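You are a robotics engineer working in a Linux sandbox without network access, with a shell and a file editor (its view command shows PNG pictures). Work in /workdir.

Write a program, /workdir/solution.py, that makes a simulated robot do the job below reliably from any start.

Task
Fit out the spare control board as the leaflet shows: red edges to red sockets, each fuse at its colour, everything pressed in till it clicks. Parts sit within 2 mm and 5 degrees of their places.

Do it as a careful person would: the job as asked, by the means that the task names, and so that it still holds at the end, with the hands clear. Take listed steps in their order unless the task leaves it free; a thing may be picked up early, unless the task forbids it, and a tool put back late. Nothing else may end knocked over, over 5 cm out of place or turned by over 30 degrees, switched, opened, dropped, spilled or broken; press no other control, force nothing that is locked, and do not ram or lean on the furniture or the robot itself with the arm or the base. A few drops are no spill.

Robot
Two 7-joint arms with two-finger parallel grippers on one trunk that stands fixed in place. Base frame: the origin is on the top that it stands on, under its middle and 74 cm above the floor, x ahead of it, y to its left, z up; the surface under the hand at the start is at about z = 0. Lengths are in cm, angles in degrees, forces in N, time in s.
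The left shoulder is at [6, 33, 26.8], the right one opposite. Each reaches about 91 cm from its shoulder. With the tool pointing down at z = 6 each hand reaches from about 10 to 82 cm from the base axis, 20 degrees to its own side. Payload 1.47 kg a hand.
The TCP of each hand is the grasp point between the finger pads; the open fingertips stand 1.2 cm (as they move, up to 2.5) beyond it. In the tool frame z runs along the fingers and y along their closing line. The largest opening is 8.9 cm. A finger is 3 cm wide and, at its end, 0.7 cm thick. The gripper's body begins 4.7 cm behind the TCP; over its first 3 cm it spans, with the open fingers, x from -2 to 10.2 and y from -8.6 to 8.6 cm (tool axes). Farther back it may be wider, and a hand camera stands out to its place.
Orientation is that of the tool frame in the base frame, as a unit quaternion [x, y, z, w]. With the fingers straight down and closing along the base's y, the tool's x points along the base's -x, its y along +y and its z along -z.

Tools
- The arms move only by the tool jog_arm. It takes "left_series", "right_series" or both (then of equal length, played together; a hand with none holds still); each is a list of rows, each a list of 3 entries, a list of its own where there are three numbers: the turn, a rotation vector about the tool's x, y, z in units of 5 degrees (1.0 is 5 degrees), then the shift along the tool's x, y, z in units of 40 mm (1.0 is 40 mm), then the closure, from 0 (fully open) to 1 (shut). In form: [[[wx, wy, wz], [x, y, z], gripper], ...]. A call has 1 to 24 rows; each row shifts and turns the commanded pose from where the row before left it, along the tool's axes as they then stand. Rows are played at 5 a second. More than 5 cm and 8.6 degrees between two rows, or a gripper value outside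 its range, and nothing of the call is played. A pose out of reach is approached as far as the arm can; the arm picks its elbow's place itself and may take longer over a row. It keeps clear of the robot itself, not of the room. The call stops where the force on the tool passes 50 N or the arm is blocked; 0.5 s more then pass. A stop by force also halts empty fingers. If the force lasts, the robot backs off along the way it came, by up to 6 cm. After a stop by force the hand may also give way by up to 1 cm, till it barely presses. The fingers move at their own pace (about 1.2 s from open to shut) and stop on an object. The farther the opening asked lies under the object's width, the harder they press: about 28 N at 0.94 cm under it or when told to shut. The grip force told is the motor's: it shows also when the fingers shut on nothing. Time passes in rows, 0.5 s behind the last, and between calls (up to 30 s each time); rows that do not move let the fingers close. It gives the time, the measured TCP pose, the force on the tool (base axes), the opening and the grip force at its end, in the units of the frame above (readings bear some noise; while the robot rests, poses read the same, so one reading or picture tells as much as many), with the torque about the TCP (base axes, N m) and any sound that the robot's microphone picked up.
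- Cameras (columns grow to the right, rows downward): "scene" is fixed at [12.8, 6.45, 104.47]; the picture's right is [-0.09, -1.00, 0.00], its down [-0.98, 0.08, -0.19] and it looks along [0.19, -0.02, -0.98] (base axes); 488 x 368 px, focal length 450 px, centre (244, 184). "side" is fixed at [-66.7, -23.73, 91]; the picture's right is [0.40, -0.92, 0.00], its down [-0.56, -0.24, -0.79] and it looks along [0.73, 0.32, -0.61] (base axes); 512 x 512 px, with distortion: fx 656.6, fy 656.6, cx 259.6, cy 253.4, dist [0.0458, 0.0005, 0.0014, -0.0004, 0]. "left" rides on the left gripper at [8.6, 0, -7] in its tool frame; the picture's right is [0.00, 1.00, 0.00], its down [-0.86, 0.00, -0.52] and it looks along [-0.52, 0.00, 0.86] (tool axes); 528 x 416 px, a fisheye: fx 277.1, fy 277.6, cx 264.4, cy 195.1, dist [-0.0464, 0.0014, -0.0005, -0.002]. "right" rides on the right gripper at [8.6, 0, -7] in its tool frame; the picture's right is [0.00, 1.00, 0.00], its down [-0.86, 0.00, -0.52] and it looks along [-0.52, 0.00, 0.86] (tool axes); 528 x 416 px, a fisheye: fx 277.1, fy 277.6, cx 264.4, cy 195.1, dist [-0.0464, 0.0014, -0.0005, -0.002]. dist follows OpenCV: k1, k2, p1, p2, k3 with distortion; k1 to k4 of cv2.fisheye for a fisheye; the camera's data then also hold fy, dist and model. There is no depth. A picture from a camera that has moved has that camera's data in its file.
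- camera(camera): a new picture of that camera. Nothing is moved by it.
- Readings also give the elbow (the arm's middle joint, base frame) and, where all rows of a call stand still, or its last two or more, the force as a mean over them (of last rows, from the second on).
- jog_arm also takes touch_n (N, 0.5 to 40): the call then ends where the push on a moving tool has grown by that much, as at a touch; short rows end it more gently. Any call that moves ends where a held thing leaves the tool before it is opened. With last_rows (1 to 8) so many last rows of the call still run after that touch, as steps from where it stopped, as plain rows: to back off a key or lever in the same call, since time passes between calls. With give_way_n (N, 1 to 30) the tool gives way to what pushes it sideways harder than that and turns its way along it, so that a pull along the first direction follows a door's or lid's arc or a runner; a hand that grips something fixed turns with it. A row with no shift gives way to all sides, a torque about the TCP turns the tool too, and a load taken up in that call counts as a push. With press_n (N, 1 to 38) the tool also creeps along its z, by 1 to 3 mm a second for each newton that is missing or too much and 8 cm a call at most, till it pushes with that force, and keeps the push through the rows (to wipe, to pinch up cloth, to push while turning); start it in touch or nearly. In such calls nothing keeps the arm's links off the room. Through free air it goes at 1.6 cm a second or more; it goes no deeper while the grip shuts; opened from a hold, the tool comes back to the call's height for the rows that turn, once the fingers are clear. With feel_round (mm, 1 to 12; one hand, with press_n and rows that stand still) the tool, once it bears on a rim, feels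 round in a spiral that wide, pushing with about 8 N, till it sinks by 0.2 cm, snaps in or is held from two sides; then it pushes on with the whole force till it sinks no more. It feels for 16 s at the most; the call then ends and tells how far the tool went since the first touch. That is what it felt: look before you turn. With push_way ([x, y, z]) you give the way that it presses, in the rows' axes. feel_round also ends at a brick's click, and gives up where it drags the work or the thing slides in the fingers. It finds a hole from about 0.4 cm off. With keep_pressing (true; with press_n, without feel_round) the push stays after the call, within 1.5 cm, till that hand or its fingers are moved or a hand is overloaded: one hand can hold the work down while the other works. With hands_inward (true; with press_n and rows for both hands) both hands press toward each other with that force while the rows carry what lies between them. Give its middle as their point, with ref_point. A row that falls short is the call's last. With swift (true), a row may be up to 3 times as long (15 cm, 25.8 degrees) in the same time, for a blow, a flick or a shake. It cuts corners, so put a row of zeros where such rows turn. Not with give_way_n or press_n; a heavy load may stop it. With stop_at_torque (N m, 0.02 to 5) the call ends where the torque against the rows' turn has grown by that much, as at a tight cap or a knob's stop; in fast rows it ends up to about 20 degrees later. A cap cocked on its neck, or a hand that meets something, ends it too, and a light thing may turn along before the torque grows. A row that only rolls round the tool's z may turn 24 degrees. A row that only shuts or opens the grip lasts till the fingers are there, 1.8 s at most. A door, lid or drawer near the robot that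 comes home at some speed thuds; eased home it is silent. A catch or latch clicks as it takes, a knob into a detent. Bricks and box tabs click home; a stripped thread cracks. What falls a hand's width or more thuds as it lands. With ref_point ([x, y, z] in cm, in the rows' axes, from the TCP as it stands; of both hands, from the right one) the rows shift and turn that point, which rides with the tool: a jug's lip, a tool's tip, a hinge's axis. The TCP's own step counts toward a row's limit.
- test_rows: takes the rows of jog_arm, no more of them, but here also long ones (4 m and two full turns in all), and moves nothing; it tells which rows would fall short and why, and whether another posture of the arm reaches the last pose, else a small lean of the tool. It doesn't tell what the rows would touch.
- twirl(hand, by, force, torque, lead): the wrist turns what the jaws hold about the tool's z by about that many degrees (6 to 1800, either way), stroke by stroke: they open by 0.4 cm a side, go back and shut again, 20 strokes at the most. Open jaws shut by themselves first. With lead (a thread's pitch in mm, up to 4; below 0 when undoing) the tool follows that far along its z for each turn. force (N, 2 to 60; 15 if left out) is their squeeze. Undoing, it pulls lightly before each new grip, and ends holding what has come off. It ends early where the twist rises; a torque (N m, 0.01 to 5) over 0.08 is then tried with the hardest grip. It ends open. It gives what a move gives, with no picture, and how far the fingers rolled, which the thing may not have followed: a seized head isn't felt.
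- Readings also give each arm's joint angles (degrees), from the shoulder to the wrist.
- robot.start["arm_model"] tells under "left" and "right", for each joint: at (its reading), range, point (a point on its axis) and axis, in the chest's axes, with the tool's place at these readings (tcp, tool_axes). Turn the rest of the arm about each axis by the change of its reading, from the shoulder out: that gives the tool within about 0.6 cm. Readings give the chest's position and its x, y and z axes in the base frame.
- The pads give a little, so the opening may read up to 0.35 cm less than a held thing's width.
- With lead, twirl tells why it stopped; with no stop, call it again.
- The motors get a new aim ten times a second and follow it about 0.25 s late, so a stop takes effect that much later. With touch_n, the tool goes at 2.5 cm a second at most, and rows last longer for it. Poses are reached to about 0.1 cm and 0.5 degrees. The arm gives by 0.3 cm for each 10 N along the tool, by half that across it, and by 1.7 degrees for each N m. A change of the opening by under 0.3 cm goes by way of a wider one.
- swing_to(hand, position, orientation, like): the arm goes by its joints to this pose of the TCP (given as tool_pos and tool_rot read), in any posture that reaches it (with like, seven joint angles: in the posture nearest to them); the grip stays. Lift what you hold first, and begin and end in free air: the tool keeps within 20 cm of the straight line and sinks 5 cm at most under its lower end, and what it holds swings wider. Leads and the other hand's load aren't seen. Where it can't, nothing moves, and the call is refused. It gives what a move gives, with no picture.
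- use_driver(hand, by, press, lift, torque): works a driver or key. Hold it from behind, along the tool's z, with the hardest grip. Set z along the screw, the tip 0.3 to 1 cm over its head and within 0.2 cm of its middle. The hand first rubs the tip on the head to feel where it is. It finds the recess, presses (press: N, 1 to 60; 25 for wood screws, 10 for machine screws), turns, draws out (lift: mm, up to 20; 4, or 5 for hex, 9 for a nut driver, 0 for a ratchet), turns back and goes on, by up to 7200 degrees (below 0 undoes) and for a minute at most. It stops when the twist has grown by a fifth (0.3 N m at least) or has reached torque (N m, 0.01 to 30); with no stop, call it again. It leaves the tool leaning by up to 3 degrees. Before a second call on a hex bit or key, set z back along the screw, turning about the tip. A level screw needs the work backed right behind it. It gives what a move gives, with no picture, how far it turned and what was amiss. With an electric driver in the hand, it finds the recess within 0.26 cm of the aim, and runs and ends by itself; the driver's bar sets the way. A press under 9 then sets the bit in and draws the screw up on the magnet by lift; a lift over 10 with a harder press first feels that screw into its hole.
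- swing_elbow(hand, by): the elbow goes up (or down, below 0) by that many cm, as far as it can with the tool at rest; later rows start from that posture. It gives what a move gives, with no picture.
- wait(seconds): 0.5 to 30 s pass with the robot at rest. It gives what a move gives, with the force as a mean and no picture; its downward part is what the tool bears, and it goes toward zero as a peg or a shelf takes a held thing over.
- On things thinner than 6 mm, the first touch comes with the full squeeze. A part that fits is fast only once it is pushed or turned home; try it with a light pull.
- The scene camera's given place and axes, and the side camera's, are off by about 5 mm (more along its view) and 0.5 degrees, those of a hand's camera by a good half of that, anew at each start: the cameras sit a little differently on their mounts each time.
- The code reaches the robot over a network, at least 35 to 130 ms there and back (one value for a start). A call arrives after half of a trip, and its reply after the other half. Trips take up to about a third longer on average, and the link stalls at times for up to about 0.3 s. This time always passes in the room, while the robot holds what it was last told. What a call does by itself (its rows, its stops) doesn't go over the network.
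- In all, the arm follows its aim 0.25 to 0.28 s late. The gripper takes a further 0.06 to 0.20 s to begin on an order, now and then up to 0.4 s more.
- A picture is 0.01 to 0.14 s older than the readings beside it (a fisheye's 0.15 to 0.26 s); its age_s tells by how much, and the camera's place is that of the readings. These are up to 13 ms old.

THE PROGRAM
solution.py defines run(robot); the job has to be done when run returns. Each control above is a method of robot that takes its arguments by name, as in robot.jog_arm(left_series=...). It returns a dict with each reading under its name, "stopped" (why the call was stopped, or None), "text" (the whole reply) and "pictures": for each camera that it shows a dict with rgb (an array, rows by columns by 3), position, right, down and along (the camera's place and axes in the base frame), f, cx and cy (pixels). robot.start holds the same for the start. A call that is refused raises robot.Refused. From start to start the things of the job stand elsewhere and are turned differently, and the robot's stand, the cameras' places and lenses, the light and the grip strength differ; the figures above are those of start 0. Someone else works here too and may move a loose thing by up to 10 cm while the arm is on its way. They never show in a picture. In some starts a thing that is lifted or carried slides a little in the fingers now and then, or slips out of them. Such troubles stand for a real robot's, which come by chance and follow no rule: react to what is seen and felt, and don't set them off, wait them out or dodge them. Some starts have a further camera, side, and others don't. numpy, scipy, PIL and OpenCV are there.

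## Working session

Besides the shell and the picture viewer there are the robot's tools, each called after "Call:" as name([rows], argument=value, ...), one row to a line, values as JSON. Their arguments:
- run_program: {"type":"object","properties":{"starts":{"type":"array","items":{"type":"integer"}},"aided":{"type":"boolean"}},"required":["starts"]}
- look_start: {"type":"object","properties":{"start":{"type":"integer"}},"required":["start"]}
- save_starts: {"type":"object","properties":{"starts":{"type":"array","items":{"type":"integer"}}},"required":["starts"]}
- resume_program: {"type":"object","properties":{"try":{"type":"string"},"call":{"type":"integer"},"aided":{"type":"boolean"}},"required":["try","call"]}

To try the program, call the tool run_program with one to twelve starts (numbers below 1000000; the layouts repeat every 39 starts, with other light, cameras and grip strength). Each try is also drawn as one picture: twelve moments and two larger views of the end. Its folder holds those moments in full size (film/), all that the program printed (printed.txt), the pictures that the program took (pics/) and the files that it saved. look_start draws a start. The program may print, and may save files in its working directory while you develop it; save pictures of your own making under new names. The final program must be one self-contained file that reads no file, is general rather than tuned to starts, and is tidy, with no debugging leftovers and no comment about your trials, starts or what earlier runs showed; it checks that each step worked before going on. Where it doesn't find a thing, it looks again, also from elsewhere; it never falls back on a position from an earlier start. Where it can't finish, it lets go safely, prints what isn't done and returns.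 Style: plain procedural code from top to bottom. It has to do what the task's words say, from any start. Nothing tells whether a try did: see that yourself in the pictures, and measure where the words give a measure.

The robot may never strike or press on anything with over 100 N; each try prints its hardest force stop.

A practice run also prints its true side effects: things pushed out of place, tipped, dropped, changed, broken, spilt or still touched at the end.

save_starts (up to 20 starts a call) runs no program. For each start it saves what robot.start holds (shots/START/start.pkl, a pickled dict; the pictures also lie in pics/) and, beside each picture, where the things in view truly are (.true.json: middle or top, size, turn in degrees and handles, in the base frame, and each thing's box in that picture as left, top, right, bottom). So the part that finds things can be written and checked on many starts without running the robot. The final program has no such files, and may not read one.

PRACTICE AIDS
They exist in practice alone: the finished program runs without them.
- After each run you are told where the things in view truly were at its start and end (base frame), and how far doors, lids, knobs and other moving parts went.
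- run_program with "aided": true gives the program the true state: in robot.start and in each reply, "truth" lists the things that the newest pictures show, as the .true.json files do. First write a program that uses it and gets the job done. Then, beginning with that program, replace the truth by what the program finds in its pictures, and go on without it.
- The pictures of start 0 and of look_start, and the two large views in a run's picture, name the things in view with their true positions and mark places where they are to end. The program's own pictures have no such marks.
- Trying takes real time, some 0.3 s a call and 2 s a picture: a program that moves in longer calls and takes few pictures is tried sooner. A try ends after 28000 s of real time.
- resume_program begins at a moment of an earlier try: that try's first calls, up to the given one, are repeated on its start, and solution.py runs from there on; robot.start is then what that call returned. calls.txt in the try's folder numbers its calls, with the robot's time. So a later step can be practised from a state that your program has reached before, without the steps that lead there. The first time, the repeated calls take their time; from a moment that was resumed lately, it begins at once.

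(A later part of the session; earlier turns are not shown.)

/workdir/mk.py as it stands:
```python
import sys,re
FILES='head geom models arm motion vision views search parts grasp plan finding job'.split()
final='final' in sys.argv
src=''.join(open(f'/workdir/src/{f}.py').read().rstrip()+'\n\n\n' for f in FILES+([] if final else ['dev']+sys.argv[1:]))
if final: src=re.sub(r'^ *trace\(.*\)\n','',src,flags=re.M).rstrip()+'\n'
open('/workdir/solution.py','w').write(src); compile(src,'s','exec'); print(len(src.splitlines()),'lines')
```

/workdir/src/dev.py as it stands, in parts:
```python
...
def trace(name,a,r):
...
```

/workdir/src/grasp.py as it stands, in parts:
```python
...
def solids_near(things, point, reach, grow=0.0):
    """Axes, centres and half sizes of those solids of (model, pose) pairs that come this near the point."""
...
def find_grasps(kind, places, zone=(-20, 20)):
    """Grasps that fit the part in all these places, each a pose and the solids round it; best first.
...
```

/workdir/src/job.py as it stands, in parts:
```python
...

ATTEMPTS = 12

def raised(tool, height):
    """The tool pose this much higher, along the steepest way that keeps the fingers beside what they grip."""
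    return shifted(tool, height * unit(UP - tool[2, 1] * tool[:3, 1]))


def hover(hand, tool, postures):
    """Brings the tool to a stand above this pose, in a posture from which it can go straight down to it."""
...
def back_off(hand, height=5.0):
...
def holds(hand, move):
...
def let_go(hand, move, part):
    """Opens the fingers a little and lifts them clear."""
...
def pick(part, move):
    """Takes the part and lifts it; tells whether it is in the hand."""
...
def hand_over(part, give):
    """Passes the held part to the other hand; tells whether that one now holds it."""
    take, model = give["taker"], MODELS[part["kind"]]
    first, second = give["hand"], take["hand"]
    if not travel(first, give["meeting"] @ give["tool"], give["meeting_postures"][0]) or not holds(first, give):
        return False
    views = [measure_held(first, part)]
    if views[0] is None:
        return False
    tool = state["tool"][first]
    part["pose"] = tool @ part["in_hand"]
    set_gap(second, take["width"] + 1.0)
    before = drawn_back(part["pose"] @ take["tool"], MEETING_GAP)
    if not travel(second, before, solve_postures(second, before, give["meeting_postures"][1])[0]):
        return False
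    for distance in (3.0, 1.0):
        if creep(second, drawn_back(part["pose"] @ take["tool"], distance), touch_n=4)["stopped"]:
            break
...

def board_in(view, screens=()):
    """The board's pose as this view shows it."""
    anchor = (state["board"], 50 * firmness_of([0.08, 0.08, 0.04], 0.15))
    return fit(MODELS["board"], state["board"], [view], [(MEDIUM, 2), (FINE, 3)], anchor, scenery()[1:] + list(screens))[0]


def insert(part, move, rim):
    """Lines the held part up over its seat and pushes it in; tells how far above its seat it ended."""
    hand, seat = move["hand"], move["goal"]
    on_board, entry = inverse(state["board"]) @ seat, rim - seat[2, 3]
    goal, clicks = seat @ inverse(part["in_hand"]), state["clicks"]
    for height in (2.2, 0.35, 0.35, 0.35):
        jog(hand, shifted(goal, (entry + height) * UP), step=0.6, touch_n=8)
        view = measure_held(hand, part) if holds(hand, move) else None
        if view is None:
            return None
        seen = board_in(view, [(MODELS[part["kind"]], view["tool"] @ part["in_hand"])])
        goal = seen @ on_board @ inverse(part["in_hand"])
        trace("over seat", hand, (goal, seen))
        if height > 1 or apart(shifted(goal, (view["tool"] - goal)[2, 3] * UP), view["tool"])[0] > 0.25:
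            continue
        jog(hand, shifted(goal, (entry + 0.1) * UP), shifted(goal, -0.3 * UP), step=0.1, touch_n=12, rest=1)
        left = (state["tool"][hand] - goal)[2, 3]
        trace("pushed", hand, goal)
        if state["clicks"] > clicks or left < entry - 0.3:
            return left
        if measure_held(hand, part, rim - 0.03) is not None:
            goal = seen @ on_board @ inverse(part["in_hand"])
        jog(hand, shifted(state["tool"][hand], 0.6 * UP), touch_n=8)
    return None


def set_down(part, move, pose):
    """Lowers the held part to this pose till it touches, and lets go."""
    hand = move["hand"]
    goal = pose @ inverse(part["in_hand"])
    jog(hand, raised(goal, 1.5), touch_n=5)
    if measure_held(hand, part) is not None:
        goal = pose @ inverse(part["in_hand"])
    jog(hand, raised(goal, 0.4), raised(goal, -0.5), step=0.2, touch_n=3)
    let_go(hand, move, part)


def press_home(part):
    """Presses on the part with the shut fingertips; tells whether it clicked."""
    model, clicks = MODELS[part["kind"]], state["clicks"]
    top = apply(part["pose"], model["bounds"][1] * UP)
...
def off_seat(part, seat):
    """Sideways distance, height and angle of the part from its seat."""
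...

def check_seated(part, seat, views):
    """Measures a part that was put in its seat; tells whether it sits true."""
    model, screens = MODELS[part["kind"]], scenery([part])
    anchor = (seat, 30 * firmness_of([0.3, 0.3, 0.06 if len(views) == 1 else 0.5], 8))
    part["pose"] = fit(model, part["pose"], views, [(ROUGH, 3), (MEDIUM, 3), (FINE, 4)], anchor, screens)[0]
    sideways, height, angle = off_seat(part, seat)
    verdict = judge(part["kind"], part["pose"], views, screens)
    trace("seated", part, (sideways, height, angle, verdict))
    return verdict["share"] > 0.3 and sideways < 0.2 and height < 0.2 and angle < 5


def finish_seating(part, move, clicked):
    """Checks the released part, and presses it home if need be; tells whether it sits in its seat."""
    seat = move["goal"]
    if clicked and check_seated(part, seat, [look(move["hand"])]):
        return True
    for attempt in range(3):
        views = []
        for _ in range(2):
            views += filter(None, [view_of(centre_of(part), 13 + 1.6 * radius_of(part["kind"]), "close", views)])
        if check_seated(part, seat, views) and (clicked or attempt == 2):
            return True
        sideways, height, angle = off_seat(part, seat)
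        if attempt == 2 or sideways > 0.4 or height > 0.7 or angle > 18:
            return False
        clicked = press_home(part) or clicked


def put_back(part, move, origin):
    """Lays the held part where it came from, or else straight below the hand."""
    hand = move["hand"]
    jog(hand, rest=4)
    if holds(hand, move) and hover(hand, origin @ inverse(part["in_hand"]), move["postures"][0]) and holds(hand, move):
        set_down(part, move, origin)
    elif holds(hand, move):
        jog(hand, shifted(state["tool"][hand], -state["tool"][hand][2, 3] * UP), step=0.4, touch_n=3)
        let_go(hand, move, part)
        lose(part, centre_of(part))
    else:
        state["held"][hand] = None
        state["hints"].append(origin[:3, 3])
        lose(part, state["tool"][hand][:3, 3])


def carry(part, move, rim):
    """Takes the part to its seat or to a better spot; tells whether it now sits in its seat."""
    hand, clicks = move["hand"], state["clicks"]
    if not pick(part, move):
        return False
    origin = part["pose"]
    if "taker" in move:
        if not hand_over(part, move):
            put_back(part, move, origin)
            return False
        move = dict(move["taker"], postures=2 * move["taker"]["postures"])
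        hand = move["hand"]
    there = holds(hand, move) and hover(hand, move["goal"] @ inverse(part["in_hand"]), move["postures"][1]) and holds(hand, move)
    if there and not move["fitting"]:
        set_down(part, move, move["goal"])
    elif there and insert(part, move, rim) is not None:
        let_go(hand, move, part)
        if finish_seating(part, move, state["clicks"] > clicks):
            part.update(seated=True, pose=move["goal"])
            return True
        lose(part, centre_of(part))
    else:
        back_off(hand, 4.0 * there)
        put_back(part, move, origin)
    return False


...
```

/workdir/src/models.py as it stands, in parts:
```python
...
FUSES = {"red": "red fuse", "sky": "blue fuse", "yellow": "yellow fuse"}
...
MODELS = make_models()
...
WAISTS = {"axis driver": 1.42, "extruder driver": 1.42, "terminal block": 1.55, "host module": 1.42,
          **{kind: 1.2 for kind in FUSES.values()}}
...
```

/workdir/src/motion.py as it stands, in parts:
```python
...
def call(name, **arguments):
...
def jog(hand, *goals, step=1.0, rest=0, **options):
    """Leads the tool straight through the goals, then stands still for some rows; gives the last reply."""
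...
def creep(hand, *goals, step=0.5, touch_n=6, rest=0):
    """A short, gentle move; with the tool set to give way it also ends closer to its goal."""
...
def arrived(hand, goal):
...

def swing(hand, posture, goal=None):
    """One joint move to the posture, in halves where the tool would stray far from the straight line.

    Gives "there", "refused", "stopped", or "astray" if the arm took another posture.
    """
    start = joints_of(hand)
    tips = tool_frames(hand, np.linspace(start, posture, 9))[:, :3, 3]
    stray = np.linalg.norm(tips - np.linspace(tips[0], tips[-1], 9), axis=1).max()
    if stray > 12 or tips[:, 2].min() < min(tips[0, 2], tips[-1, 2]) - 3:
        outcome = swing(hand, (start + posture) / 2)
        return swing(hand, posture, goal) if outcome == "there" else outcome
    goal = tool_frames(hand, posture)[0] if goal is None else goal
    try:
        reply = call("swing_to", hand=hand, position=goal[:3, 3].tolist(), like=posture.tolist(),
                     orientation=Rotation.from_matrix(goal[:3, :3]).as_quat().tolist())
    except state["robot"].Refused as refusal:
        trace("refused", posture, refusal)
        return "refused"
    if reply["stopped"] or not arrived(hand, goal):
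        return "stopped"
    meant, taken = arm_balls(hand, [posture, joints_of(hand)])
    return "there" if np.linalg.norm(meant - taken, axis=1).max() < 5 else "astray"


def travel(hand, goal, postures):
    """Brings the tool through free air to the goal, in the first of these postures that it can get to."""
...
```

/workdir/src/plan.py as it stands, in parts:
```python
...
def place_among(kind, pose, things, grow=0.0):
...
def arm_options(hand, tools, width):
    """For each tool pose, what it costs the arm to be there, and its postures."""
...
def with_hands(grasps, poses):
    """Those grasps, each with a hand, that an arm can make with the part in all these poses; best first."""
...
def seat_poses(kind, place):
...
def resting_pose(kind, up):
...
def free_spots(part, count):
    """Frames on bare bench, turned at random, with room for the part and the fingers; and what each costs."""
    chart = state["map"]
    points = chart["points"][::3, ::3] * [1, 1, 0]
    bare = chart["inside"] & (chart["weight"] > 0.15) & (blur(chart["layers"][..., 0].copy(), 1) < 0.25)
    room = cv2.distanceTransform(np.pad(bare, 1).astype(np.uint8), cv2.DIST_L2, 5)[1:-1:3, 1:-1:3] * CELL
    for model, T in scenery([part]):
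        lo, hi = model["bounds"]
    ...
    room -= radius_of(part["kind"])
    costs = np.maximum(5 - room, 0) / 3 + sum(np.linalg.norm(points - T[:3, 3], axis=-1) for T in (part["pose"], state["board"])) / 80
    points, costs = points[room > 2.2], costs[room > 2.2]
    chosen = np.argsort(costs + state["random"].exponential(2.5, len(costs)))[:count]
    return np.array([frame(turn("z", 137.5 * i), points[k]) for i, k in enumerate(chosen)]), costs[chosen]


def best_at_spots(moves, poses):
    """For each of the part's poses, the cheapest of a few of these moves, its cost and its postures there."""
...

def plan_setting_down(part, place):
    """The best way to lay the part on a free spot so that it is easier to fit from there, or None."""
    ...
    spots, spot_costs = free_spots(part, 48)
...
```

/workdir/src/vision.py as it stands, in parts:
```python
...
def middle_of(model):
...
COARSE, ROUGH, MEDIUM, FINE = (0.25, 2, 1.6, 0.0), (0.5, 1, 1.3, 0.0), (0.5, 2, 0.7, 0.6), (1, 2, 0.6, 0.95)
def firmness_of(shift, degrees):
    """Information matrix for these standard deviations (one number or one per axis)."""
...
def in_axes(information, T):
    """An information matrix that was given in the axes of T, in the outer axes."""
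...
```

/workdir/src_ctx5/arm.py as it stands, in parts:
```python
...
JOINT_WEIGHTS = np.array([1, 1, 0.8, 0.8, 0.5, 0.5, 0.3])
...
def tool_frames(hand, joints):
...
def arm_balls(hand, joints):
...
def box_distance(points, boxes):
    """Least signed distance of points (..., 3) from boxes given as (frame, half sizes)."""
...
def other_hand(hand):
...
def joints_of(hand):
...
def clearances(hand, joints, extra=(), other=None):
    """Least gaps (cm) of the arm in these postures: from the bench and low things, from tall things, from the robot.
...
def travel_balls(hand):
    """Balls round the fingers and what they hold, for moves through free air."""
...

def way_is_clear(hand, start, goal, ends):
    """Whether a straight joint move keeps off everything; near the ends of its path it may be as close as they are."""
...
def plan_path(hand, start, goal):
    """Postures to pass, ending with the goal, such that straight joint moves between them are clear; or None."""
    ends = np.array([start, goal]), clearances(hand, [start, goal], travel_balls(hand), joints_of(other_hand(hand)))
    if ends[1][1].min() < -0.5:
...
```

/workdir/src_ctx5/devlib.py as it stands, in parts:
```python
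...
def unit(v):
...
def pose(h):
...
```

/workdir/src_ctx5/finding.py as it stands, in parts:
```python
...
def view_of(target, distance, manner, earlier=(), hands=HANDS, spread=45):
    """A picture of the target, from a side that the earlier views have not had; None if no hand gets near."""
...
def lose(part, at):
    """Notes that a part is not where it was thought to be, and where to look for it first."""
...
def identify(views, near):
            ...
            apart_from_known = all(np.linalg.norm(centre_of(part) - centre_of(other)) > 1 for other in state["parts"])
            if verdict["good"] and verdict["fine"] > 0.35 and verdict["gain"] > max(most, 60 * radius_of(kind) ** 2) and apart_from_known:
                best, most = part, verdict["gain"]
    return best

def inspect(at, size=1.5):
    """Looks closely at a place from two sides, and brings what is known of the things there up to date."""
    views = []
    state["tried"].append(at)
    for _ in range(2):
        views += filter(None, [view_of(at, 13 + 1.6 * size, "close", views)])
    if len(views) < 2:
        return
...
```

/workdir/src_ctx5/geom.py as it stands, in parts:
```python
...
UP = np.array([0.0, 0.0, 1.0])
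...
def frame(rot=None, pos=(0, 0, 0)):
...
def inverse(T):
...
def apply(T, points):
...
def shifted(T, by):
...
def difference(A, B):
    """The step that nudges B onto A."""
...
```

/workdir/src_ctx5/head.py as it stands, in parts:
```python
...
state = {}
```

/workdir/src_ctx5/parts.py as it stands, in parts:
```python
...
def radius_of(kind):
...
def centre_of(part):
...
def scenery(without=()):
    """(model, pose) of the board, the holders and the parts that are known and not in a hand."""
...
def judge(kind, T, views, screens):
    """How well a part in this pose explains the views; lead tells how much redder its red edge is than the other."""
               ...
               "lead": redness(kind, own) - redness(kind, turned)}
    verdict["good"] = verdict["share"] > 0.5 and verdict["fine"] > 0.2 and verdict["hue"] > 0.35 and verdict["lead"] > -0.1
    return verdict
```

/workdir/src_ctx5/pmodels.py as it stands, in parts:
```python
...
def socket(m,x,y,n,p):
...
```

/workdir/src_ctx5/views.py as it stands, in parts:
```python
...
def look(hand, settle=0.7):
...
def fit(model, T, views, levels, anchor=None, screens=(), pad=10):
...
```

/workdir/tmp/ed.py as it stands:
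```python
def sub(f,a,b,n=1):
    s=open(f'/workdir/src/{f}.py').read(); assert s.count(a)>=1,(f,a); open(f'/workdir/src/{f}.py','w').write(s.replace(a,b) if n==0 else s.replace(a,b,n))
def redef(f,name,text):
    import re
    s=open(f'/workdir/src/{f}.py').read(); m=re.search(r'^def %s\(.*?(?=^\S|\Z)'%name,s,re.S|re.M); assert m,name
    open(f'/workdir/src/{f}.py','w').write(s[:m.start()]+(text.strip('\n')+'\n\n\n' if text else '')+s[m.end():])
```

```bash
cd /workdir; cp -r src src_ctx6; cat > tmp/e.py <<'E'
exec(open('/workdir/tmp/ed.py').read())
redef('motion','swing','''
def swing(hand, posture, goal=None):
    """One joint move to the posture; in halves where the tool would stray from the straight line, or the move is refused.

    Gives "there", "refused", "stopped", or "astray" if the arm took another posture.
    """
    start = joints_of(hand)
    poses = tool_frames(hand, np.linspace(start, posture, 9))
    tips, goal = poses[:, :3, 3], poses[-1] if goal is None else goal
    stray = np.linalg.norm(tips - np.linspace(tips[0], tips[-1], 9), axis=1).max()
    if stray < 12 and tips[:, 2].min() > min(tips[0, 2], tips[-1, 2]) - 3:
        try:
            reply = call("swing_to", hand=hand, position=goal[:3, 3].tolist(), like=posture.tolist(),
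                         orientation=Rotation.from_matrix(goal[:3, :3]).as_quat().tolist())
            if reply["stopped"] or not arrived(hand, goal):
                return "stopped"
            meant, taken = arm_balls(hand, [posture, joints_of(hand)])
            return "there" if np.linalg.norm(meant - taken, axis=1).max() < 5 else "astray"
        except state["robot"].Refused as refusal:
            trace("refused", posture, refusal)
    if depth == 4:
        return "refused"
    outcome = swing(hand, (start + posture) / 2, None, depth + 1)
    return swing(hand, posture, goal, depth + 1) if outcome == "there" else outcome
'''.replace('goal=None):','goal=None, depth=0):'))
redef('arm','way_is_clear','''
def travel_gaps(hand, joints):
    """The clearances for a move through free air; a carried part also has to stay low and over the bench."""
    gaps = clearances(hand, joints, travel_balls(hand), joints_of(other_hand(hand)))
    if state["held"][hand] is not None:
        zone = (state["board"] @ frame(None, [0, -4, 0]), np.array([47, 24, 22]))
        gaps[:, 1] = np.minimum(gaps[:, 1], np.maximum(4.5 - box_distance(tool_frames(hand, joints)[:, :3, 3], [zone]), 0))
    return gaps


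def way_is_clear(hand, start, goal, ends):
    """Whether a straight joint move keeps off everything; near the ends of its path it may be as close as they are."""
    postures, end_gaps = ends
    q = np.linspace(start, goal, 3 + int(np.abs((goal - start) * JOINT_WEIGHTS).max() / 2))
    from_ends = np.linalg.norm((q[:, None] - postures) * JOINT_WEIGHTS, axis=-1)[..., None]
    needed = np.minimum([2.5, 2.5, 1.5], (end_gaps - 0.4 + from_ends / 15).min(1))
    return bool((travel_gaps(hand, q) >= needed).all())
''')
sub('arm','clearances(hand, [start, goal], travel_balls(hand), joints_of(other_hand(hand)))','travel_gaps(hand, [start, goal])')
sub('parts','''verdict["fine"] > 0.2 and verdict["hue"] > 0.35 and verdict["lead"]''','''verdict["fine"] > 0.2 and verdict["lead"]''')
sub('finding','''            if verdict["good"] and verdict["fine"] > 0.35 and verdict["gain"] > max(most, 60 * radius_of(kind) ** 2) and apart_from_known:
''','''            in_the_open = not len(solids_near(scenery(), centre_of(part), 0.01)[0])
            clear = verdict["good"] and verdict["fine"] > 0.35 and verdict["hue"] > 0.35
            if clear and apart_from_known and in_the_open and verdict["gain"] > max(most, 60 * radius_of(kind) ** 2):
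''')
sub('job','''ATTEMPTS = 12

def''','''ATTEMPTS = 12
# Where to try in turn to get the pins in: how far along the hand camera's view, and how far across it.
SEARCH = [(0, 0), (0.15, 0), (-0.15, 0), (0, 0.14), (0, -0.14), (0.3, 0), (-0.3, 0), (0, 0)]


def''')
sub('job','''    views = [measure_held(first, part)]
    if views[0] is None:
        return False
''','''    views = [look(first)]
    if not measure_held(part, views[0]):
        return False
''')
redef('job','measure_held','''
def measure_held(part, view):
    """Finds in the hand's own view where the part sits in the fingers; tells whether it is as it should be."""
    kind = part["kind"]
    model, tool, screens = MODELS[kind], view["tool"], scenery()
    known = tool @ part["in_hand"]
    loose = 30 * in_axes(firmness_of([0.4, 0.06, 0.4], [1.5, 12, 1.5]), tool)
    T = fit(model, known, [view], [(ROUGH, 4), (MEDIUM, 4)], (known, loose), screens, 20)[0]
    ray = unit(apply(T, middle_of(model)) - view["camera"][:3, 3])
    slid = np.linalg.norm(np.cross(ray, apply(T, middle_of(model)) - apply(known, middle_of(model))))
    way = tool[:3, :3] @ part["sure way"]
    loose[:3, :3] += 30 * np.outer(way, way) / (0.04 + max(0, slid - 0.1)) ** 2
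    T = fit(model, T, [view], [(MEDIUM, 2), (FINE, 5)], (known, loose), screens)[0]
    verdict = judge(kind, T, [view], screens)
    trace("held", part, (inverse(tool) @ T, slid, verdict))
    hardly_visible = view["gap"] < 0.8
    recognised = verdict["share"] > 0.5 and slid > 0.25 if hardly_visible else verdict["share"] > 0.3
    if recognised:
        part["in_hand"] = inverse(tool) @ T
    return recognised or hardly_visible
''')
redef('job','board_in','''
def aim_at_seat(part, move):
    """The tool pose that puts the held part in its seat, as the hand's camera shows the two; None if the part is lost."""
    view = look(move["hand"])
    if not holds(move["hand"], move) or not measure_held(part, view):
        return None
    screens = scenery()[1:] + [(MODELS[part["kind"]], view["tool"] @ part["in_hand"])]
    anchor = (state["board"], 50 * firmness_of([0.08, 0.08, 0.04], 0.15))
    board = fit(MODELS["board"], state["board"], [view], [(MEDIUM, 2), (FINE, 3)], anchor, screens)[0]
    goal = board @ inverse(state["board"]) @ move["goal"] @ inverse(part["in_hand"])
    trace("over seat", move["hand"], (goal, board))
    return goal


def height_over(hand, goal):
    return state["tool"][hand][2, 3] - goal[2, 3]


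def push_in(hand, goal, entry, force):
    """Lowers the pins into the socket and presses; where they bear on its rim, they feel for the holes."""
    clicks, above = state["clicks"], shifted(goal, (entry + 0.15) * UP)
    for _ in range(2):
        creep(hand, above)
        if np.linalg.norm(difference(state["tool"][hand], above)[:2]) < 0.08:
            break
    trace("at grasp", hand, goal)
    creep(hand, shifted(goal, -0.1 * UP), step=0.1, touch_n=5)
    trace("pushed", hand, goal)
    if state["clicks"] == clicks:
        feeling = {"feel_round": 2} if height_over(hand, goal) > 0.2 else {}
        jog(hand, rest=5, press_n=force, push_way=(-state["tool"][hand][2, :3]).tolist(), **feeling)
        trace("pushed", hand, goal)
''')
redef('job','insert','''
def insert(part, move, rim):
    """Lines the held part up over its seat and pushes it in, till it clicks; tells whether it is down in the socket."""
    hand, entry, clicks = move["hand"], rim - move["goal"][2, 3], state["clicks"]
    creep(hand, shifted(move["goal"] @ inverse(part["in_hand"]), (entry + 2.2) * UP))
    goal = aim_at_seat(part, move)
    for trial, (along, across) in enumerate(SEARCH):
        if goal is not None:
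            creep(hand, shifted(goal, (entry + 0.45) * UP))
            goal = aim_at_seat(part, move)
        if goal is None:
            return False
        sideways = unit(goal[:3, 1] * [1, 1, 0])
        offset = along * np.cross(sideways, UP) + across * sideways
        push_in(hand, shifted(goal, offset), entry, 20 if part["kind"] == "host module" else 15)
        if state["clicks"] > clicks or (trial == len(SEARCH) - 1 and height_over(hand, goal) < 0.3):
            return True
        jog(hand, shifted(state["tool"][hand], (entry + 0.45 - height_over(hand, goal)) * UP), step=0.2)
    return False
''')
redef('job','set_down','''
def set_down(part, move, pose):
    """Lowers the held part to this pose till it touches, and lets go."""
    hand = move["hand"]
    creep(hand, raised(pose @ inverse(part["in_hand"]), 1.5))
    measure_held(part, look(hand))
    goal = pose @ inverse(part["in_hand"])
    creep(hand, raised(goal, 0.5))
    for _ in range(2):
        creep(hand, raised(goal, -0.3), step=0.15, touch_n=3)
        if height_over(hand, goal) < 0.2:
            break
    let_go(hand, move, part)
''')
redef('job','check_seated','''
def check_seated(part, seat, views):
    """Measures a part that was put in its seat; tells whether it sits there, the right way round."""
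    model, screens = MODELS[part["kind"]], scenery([part])
    anchor = (seat, 30 * firmness_of([0.3, 0.3, 0.06 if len(views) == 1 else 0.5], 8))
    part["pose"] = fit(model, seat, views, [(ROUGH, 3), (MEDIUM, 3), (FINE, 4)], anchor, screens)[0]
    sideways, height, angle = off_seat(part, seat)
    verdict = judge(part["kind"], part["pose"], views, screens)
    trace("seated", part, (sideways, height, angle, verdict))
    return verdict["share"] > 0.3 and verdict["lead"] > -0.1 and sideways < 0.35 and height < 0.4 and angle < 10
''')
redef('job','finish_seating','''
def finish_seating(part, move, clicked):
    """Checks the released part, and presses it home if it has not clicked; tells whether it is fast in its seat."""
    if clicked and check_seated(part, move["goal"], [look(move["hand"])]):
        return True
    for _ in range(2):
        views = close_views(centre_of(part), radius_of(part["kind"]))
        if check_seated(part, move["goal"], views) and (clicked or press_home(part)):
            return True
    return False
''')
sub('finding','''def inspect(at, size=1.5):
    """Looks closely at a place from two sides, and brings what is known of the things there up to date."""
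    views = []
    state["tried"].append(at)
    for _ in range(2):
        views += filter(None, [view_of(at, 13 + 1.6 * size, "close", views)])
''','''def close_views(at, size):
    """Pictures from two sides of a thing of this radius."""
    views = []
    for _ in range(2):
        views += filter(None, [view_of(at, 13 + 1.6 * size, "close", views)])
    return views


def inspect(at, size):
    """Looks closely at a place, and brings what is known of the things there up to date."""
    state["tried"].append(at)
    views = close_views(at, size)
''')
redef('job','put_back','''
def put_aside(part, move, pose):
    """Lays the part, if it is still held, on a free spot, the same side up as in this pose."""
    hand = move["hand"]
    jog(hand, rest=4)
    poses = free_spots(part, 24)[0] @ resting_pose(part["kind"], pose[2, :3])
    costs, postures = arm_options(hand, poses @ inverse(part["in_hand"]), move["width"])
    for i in np.argsort(costs)[:3]:
        if holds(hand, move) and hover(hand, poses[i] @ inverse(part["in_hand"]), postures[i]) and holds(hand, move):
            set_down(part, move, poses[i])
            return
    if holds(hand, move):
        jog(hand, shifted(state["tool"][hand], -state["tool"][hand][2, 3] * UP), step=0.4, touch_n=3)
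        let_go(hand, move, part)
    state["held"][hand] = None
    lose(part, state["tool"][hand][:3, 3])
''')
redef('job','carry','''
def carry(part, move, rim):
    """Takes the part to its seat or to a better spot; tells whether it now sits in its seat."""
    if not pick(part, move):
        return False
    if "taker" in move:
        origin = part["pose"]
        if not hand_over(part, move):
            put_aside(part, move, origin)
            return False
        move = move["taker"]
    hand, clicks = move["hand"], state["clicks"]
    there = holds(hand, move) and hover(hand, move["goal"] @ inverse(part["in_hand"]), move["postures"][-1]) and holds(hand, move)
    if there and not move["fitting"]:
        set_down(part, move, move["goal"])
    elif there and insert(part, move, rim):
        let_go(hand, move, part)
        if finish_seating(part, move, state["clicks"] > clicks):
            part.update(seated=True, pose=move["goal"])
            return True
        lose(part, centre_of(part))
    else:
        back_off(hand, 4.0 if there else 0.0)
        put_aside(part, move, move["goal"])
    return False
''')
redef('plan','plan_setting_down','''
def next_moves(kind, rest, place, others):
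    """The moves with which a part that rests like this could go on toward its seat, and what that way costs besides."""
    fitting = [move for seat in seat_poses(kind, place)
               for move in with_hands(find_grasps(kind, [rest, place_among(kind, seat, others)]), [seat])]
    ways = [(fitting, 0), (with_hands(find_grasps(kind, [rest, place_among(kind, resting_pose(kind, UP), [])])[:1], []), 6)]
    if kind in WAISTS:
        ways.append((with_hands(find_grasps(kind, [rest], (-20, WAISTS[kind]))[:1], []), 4))
    ways = [(sorted(moves, key=lambda move: move["cost"]), extra) for moves, extra in ways if moves]
    return min(ways, key=lambda way: way[0][0]["cost"] + way[1], default=([], 0))


def plan_setting_down(part, place):
    """The best way to lay the part on a free spot so that it is easier to fit from there, or None."""
    kind, others, moves = part["kind"], scenery([part]), []
    start = place_among(kind, part["pose"], others, 0.08)
    spots, spot_costs = free_spots(part, 48)
    flat, on_end = [(0, 1, 0), (0, -1, 0)], [(1, 0, 0), (-1, 0, 0)]
    for ups in [flat] if kind in FUSES.values() else [[UP], flat + on_end, [-UP]]:
        for up in ups:
            rest = place_among(kind, resting_pose(kind, up), [])
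            first = with_hands(find_grasps(kind, [start, rest]), [part["pose"]])
            second, extra = next_moves(kind, rest, place, others) if first else ([], 0)
            if second:
                costs, chosen = best_at_spots(first, spots @ rest[0])
                costs = costs + spot_costs + best_at_spots(second, spots @ rest[0])[0] + extra
                move, postures = chosen[costs.argmin()]
                if costs.min() < np.inf:
                    moves.append(dict(move, cost=costs.min(), goal=spots[costs.argmin()] @ rest[0], fitting=False,
                                      postures=move["postures"] + [postures]))
        if moves:
            break
    return min(moves, key=lambda move: move["cost"], default=None)
''')
sub('plan','''    points, costs = points[room > 2.2], costs[room > 2.2]
    chosen = np.argsort(costs + state["random"].exponential(2.5, len(costs)))[:count]
''','''    well_inside = (np.abs(apply(inverse(state["board"]), points)[..., :2] - [0, -4]) < (42, 22)).all(-1)
    points, costs = points[well_inside], (costs + 20 * (room < 2.2))[well_inside]
    chosen = np.argsort(costs + state["random"].exponential(2.5, len(costs)))[:count]
''')
E
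python tmp/e.py && python mk.py && cat tmp/p1.py
```

```text
2364 lines
exec(open('/workdir/tmp/lab.py').read())
def world(s):
    st=begin(s); th=TRUTH[s]; L=next((t for t in th if t['name']=='leaflet'),None)
    if L is None: return False
    yaw=min((-90,-135),key=lambda y:abs((L['yaw']-y+45)%90-45))
    state['board']=frame(turn('z',yaw),L['centre'])@frame(None,[0,-30.9,-L['centre'][2]])
    state.update(active='left',setbacks=0,tried=[],hints=[],tool={h:tool_pose(h) for h in HANDS})
    LF=state['board']@frame(None,[0,30.9,0]); globals()['find_leaflet']=lambda v:LF; note_room([])
    fz=list(FUSES.values())
    state['holders']=[dict(kind=t['name'],pose=frame(turn('z',t['yaw']),np.array(t['centre'])*[1,1,0])) for t in th if t['name'].endswith('holder')][:2]
    for t in th:
        k=t['name']
        if k=='blade fuse':
            if not fz: continue
            k=fz.pop()
        if k not in GRIPS: continue
        rot=turn('z',t['yaw'])@turn('x' if 'fuse' in k or s%2 else 'y',t['tilt']*(1 if s%3 else -1))
        T=frame(rot,np.array(t['centre'])-rot@middle_of(MODELS[k]))
        state['parts'].append(dict(kind=k,pose=settled(k,T),seated=False,tilt=t['tilt']))
    clear_map(); state['map']['weight']+=1; note_obstacles()
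    state['parking']={h:choose_parking(h) for h in HANDS}
    return True
def desc(part,m):
    if m is None: return 'None'
    ln=lambda T:round(np.degrees(np.arccos(-T[2,2])))*(1 if T[2,0]>0 else -1)
    ds=lambda m:f"{m['hand'][0]} {m['cost']:.1f} g{m['solid']}{m['axis']} {apply(m['tool'],[0,0,finger_tip(m['width'])]).round(1)}"
    if 'taker' in m: return f"HAND {ds(m)} ln {ln(part['pose']@m['tool'])} | {ds(m['taker'])} ln {ln(m['taker']['goal']@m['taker']['tool'])} meet {apply(inverse(state['board']),m['meeting'][:3,3]).round()} {ln(m['meeting']@m['tool'])} {ln(m['meeting']@m['taker']['tool'])}"
    return f"{'FIT' if m['fitting'] else 'down'} {ds(m)} ln {ln(part['pose']@m['tool'])}>{ln(m['goal']@m['tool'])}"
if len(sys.argv)>1 and sys.argv[0].endswith('p1.py'):
  for s in map(int,sys.argv[1:]):
    if not world(s): continue
    print('start',s)
    for kind,place,rim in STEPS:
        c=[p for p in loose_parts() if p['kind']==kind]
        if not c: continue
        part=c[0]
        for i in range(3):
            t=time.time(); m=plan_move(part,place)
            if m is None or 'taker' in m or not m['fitting'] or m['cost']>3:
                print(re.sub(r' +',' ',f"{s} {kind} {part['tilt']} {apply(inverse(state['board']),centre_of(part)).round()[:2]} {desc(part,m)} {time.time()-t:.0f}s"),flush=True)
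            if m is None: forget(part); break
            m=m.get('taker',m); part['pose']=m['goal']
            if m['fitting']: part['seated']=True; break
```

```bash
cd /workdir; (timeout 500 python tmp/p1.py 5 12 19 2>&1 | cut -c1-170 > tmp/o1.txt &  timeout 500 python tmp/p1.py 36 11 28 2>&1 | cut -c1-170 > tmp/o2.txt; wait); head -30 tmp/o1.txt; head -30 tmp/o2.txt
```

```text
start 5
5 axis driver 180 [-10. 12.] HAND l 5.0 g00 [0. 0. 1.] ln 5 | r 0.9 g11 [0.7 0. 1.7] ln 0 meet [-16. 2. 15.] -90 85 1s
5 red fuse 90 [19. 13.] HAND l 5.5 g00 [ 0. -0. -0.5] ln -2 | r 1.0 g01 [-0.1 0. 1.4] ln 0 meet [1. 9. 9.] -64 -35 1s
5 blue fuse 105 [21. -8.] None 1s
5 yellow fuse 90 [13. -3.] None 1s
start 12
12 axis driver 0 [-27. -13.] down l 7.7 g10 [0. 0.4 1.3] ln 0>0 2s
12 extruder driver 100 [-19. -6.] HAND l 8.8 g01 [0.7 0. 0.7] ln 55 | r 1.1 g11 [0.6 0. 1.7] ln 0 meet [ 33. -20. 13.] 64 -100 1s
12 red fuse 62 [27. 7.] FIT r 3.3 g00 [ 0. -1. 1.1] ln 50>-12 0s
12 blue fuse 90 [ 33. -10.] HAND r 8.2 g00 [ 0. 0.1 -0.6] ln 0 | l 1.6 g01 [0.6 0. 1.7] ln -15 meet [27. 8. 9.] -71 45 1s
12 yellow fuse 90 [16. -9.] down r 13.3 g00 [ 0. -0.5 2.2] ln -25>-25 1s
12 yellow fuse 90 [36. 8.] HAND l 5.0 g00 [ 0. 0.1 -0.5] ln 0 | r 1.5 g01 [0.8 0. 1.7] ln 15 meet [21. 3. 11.] -11 -82 1s
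12 terminal block 0 [ 4. -18.] FIT l 3.2 g01 [0.8 0. 1.9] ln 25>25 0s
12 radio module 41 [2. 8.] FIT r 5.2 g01 [0.2 0. 1.1] ln 2>43 1s
start 19
19 red fuse 90 [ 4. -5.] None 1s
19 blue fuse 90 [ 29. -11.] HAND l 4.1 g00 [ 0. -0.1 -0.5] ln 0 | r 1.0 g01 [-0.1 0. 1.4] ln 0 meet [33. -8. 7.] -49 60 1s
19 yellow fuse 180 [16. -4.] HAND r 4.2 g01 [0.4 0. 1. ] ln 0 | l 0.9 g01 [-0.4 0. 1.4] ln 0 meet [27. 3. 14.] 94 -86 1s
start 36
36 axis driver 100 [-28. -16.] HAND l 3.4 g01 [-0.4 0. -0.3] ln 9 | r 1.0 g11 [0.7 0. 1.7] ln 0 meet [ -2. -13. 8.] -60 -51 1s
36 red fuse 90 [10. 10.] HAND r 5.3 g00 [ 0. 0.1 -0.5] ln 0 | l 0.8 g01 [0.1 0. 1.4] ln 0 meet [ 1. -12. 8.] -50 58 1s
36 blue fuse 90 [26. 9.] down l 10.8 g00 [0. 0.1 1.5] ln 0>0 2s
36 blue fuse 90 [-16. -1.] HAND l 4.4 g00 [ 0. 0.1 -0.5] ln 0 | r 1.2 g01 [0.4 0. 1.4] ln 0 meet [13. 7. 9.] -53 -37 1s
36 yellow fuse 90 [21. -4.] down l 16.8 g00 [0. 0. 3.] ln 1>1 1s
36 yellow fuse 90 [-16. -1.] HAND l 4.5 g00 [ 0. 0.1 -0.5] ln 0 | r 1.2 g01 [-0.4 0. 1.4] ln 0 meet [13. -5. 13.] -67 -24 1s
36 terminal block 0 [28. -9.] down l 11.3 g00 [ 0. -0.8 1.2] ln -35>55 2s
36 terminal block 0 [-13. -13.] HAND l 3.8 g00 [ 0. 0.3 -0.2] ln 0 | r 1.0 g01 [0.1 0. 1.9] ln 5 meet [ 0. -11. 8.] -51 -55 1s
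36 radio module 25 [-1. -7.] FIT r 4.2 g00 [0. 1. 0.8] ln -25>0 1s
start 11
11 red fuse 103 [ 9. -7.] down l 17.4 g00 [ 0. 0.8 -0.6] ln 36>23 1s
11 red fuse 103 [-15. -15.] HAND l 4.2 g00 [ 0. -0.1 -0.5] ln 0 | r 1.1 g01 [0.5 0. 1.4] ln 0 meet [17. -6. 9.] -54 -53 1s
11 blue fuse 90 [22. -8.] HAND r 4.4 g00 [ 0. -0.1 -0.5] ln 0 | l 0.9 g01 [0.1 0. 1.4] ln 0 meet [ 15. -12. 9.] -51 -60 1s
11 yellow fuse 90 [ 21. -17.] HAND r 6.8 g00 [ 0. -0. -0.5] ln -5 | l 1.1 g01 [0.1 0. 1.4] ln 0 meet [21. 5. 8.] -34 -61 1s
start 28
28 blue fuse 90 [ 18. -14.] HAND r 4.3 g00 [ 0. -0.1 -0.5] ln 0 | l 0.8 g01 [-0.4 0. 1.4] ln 0 meet [22. 3. 10.] -45 -45 1s
28 yellow fuse 90 [ 13. -12.] HAND r 5.0 g00 [ 0. -0.1 -0.5] ln 0 | l 0.8 g01 [0.1 0. 1.4] ln 0 meet [25. 1. 7.] -46 -45 1s
```

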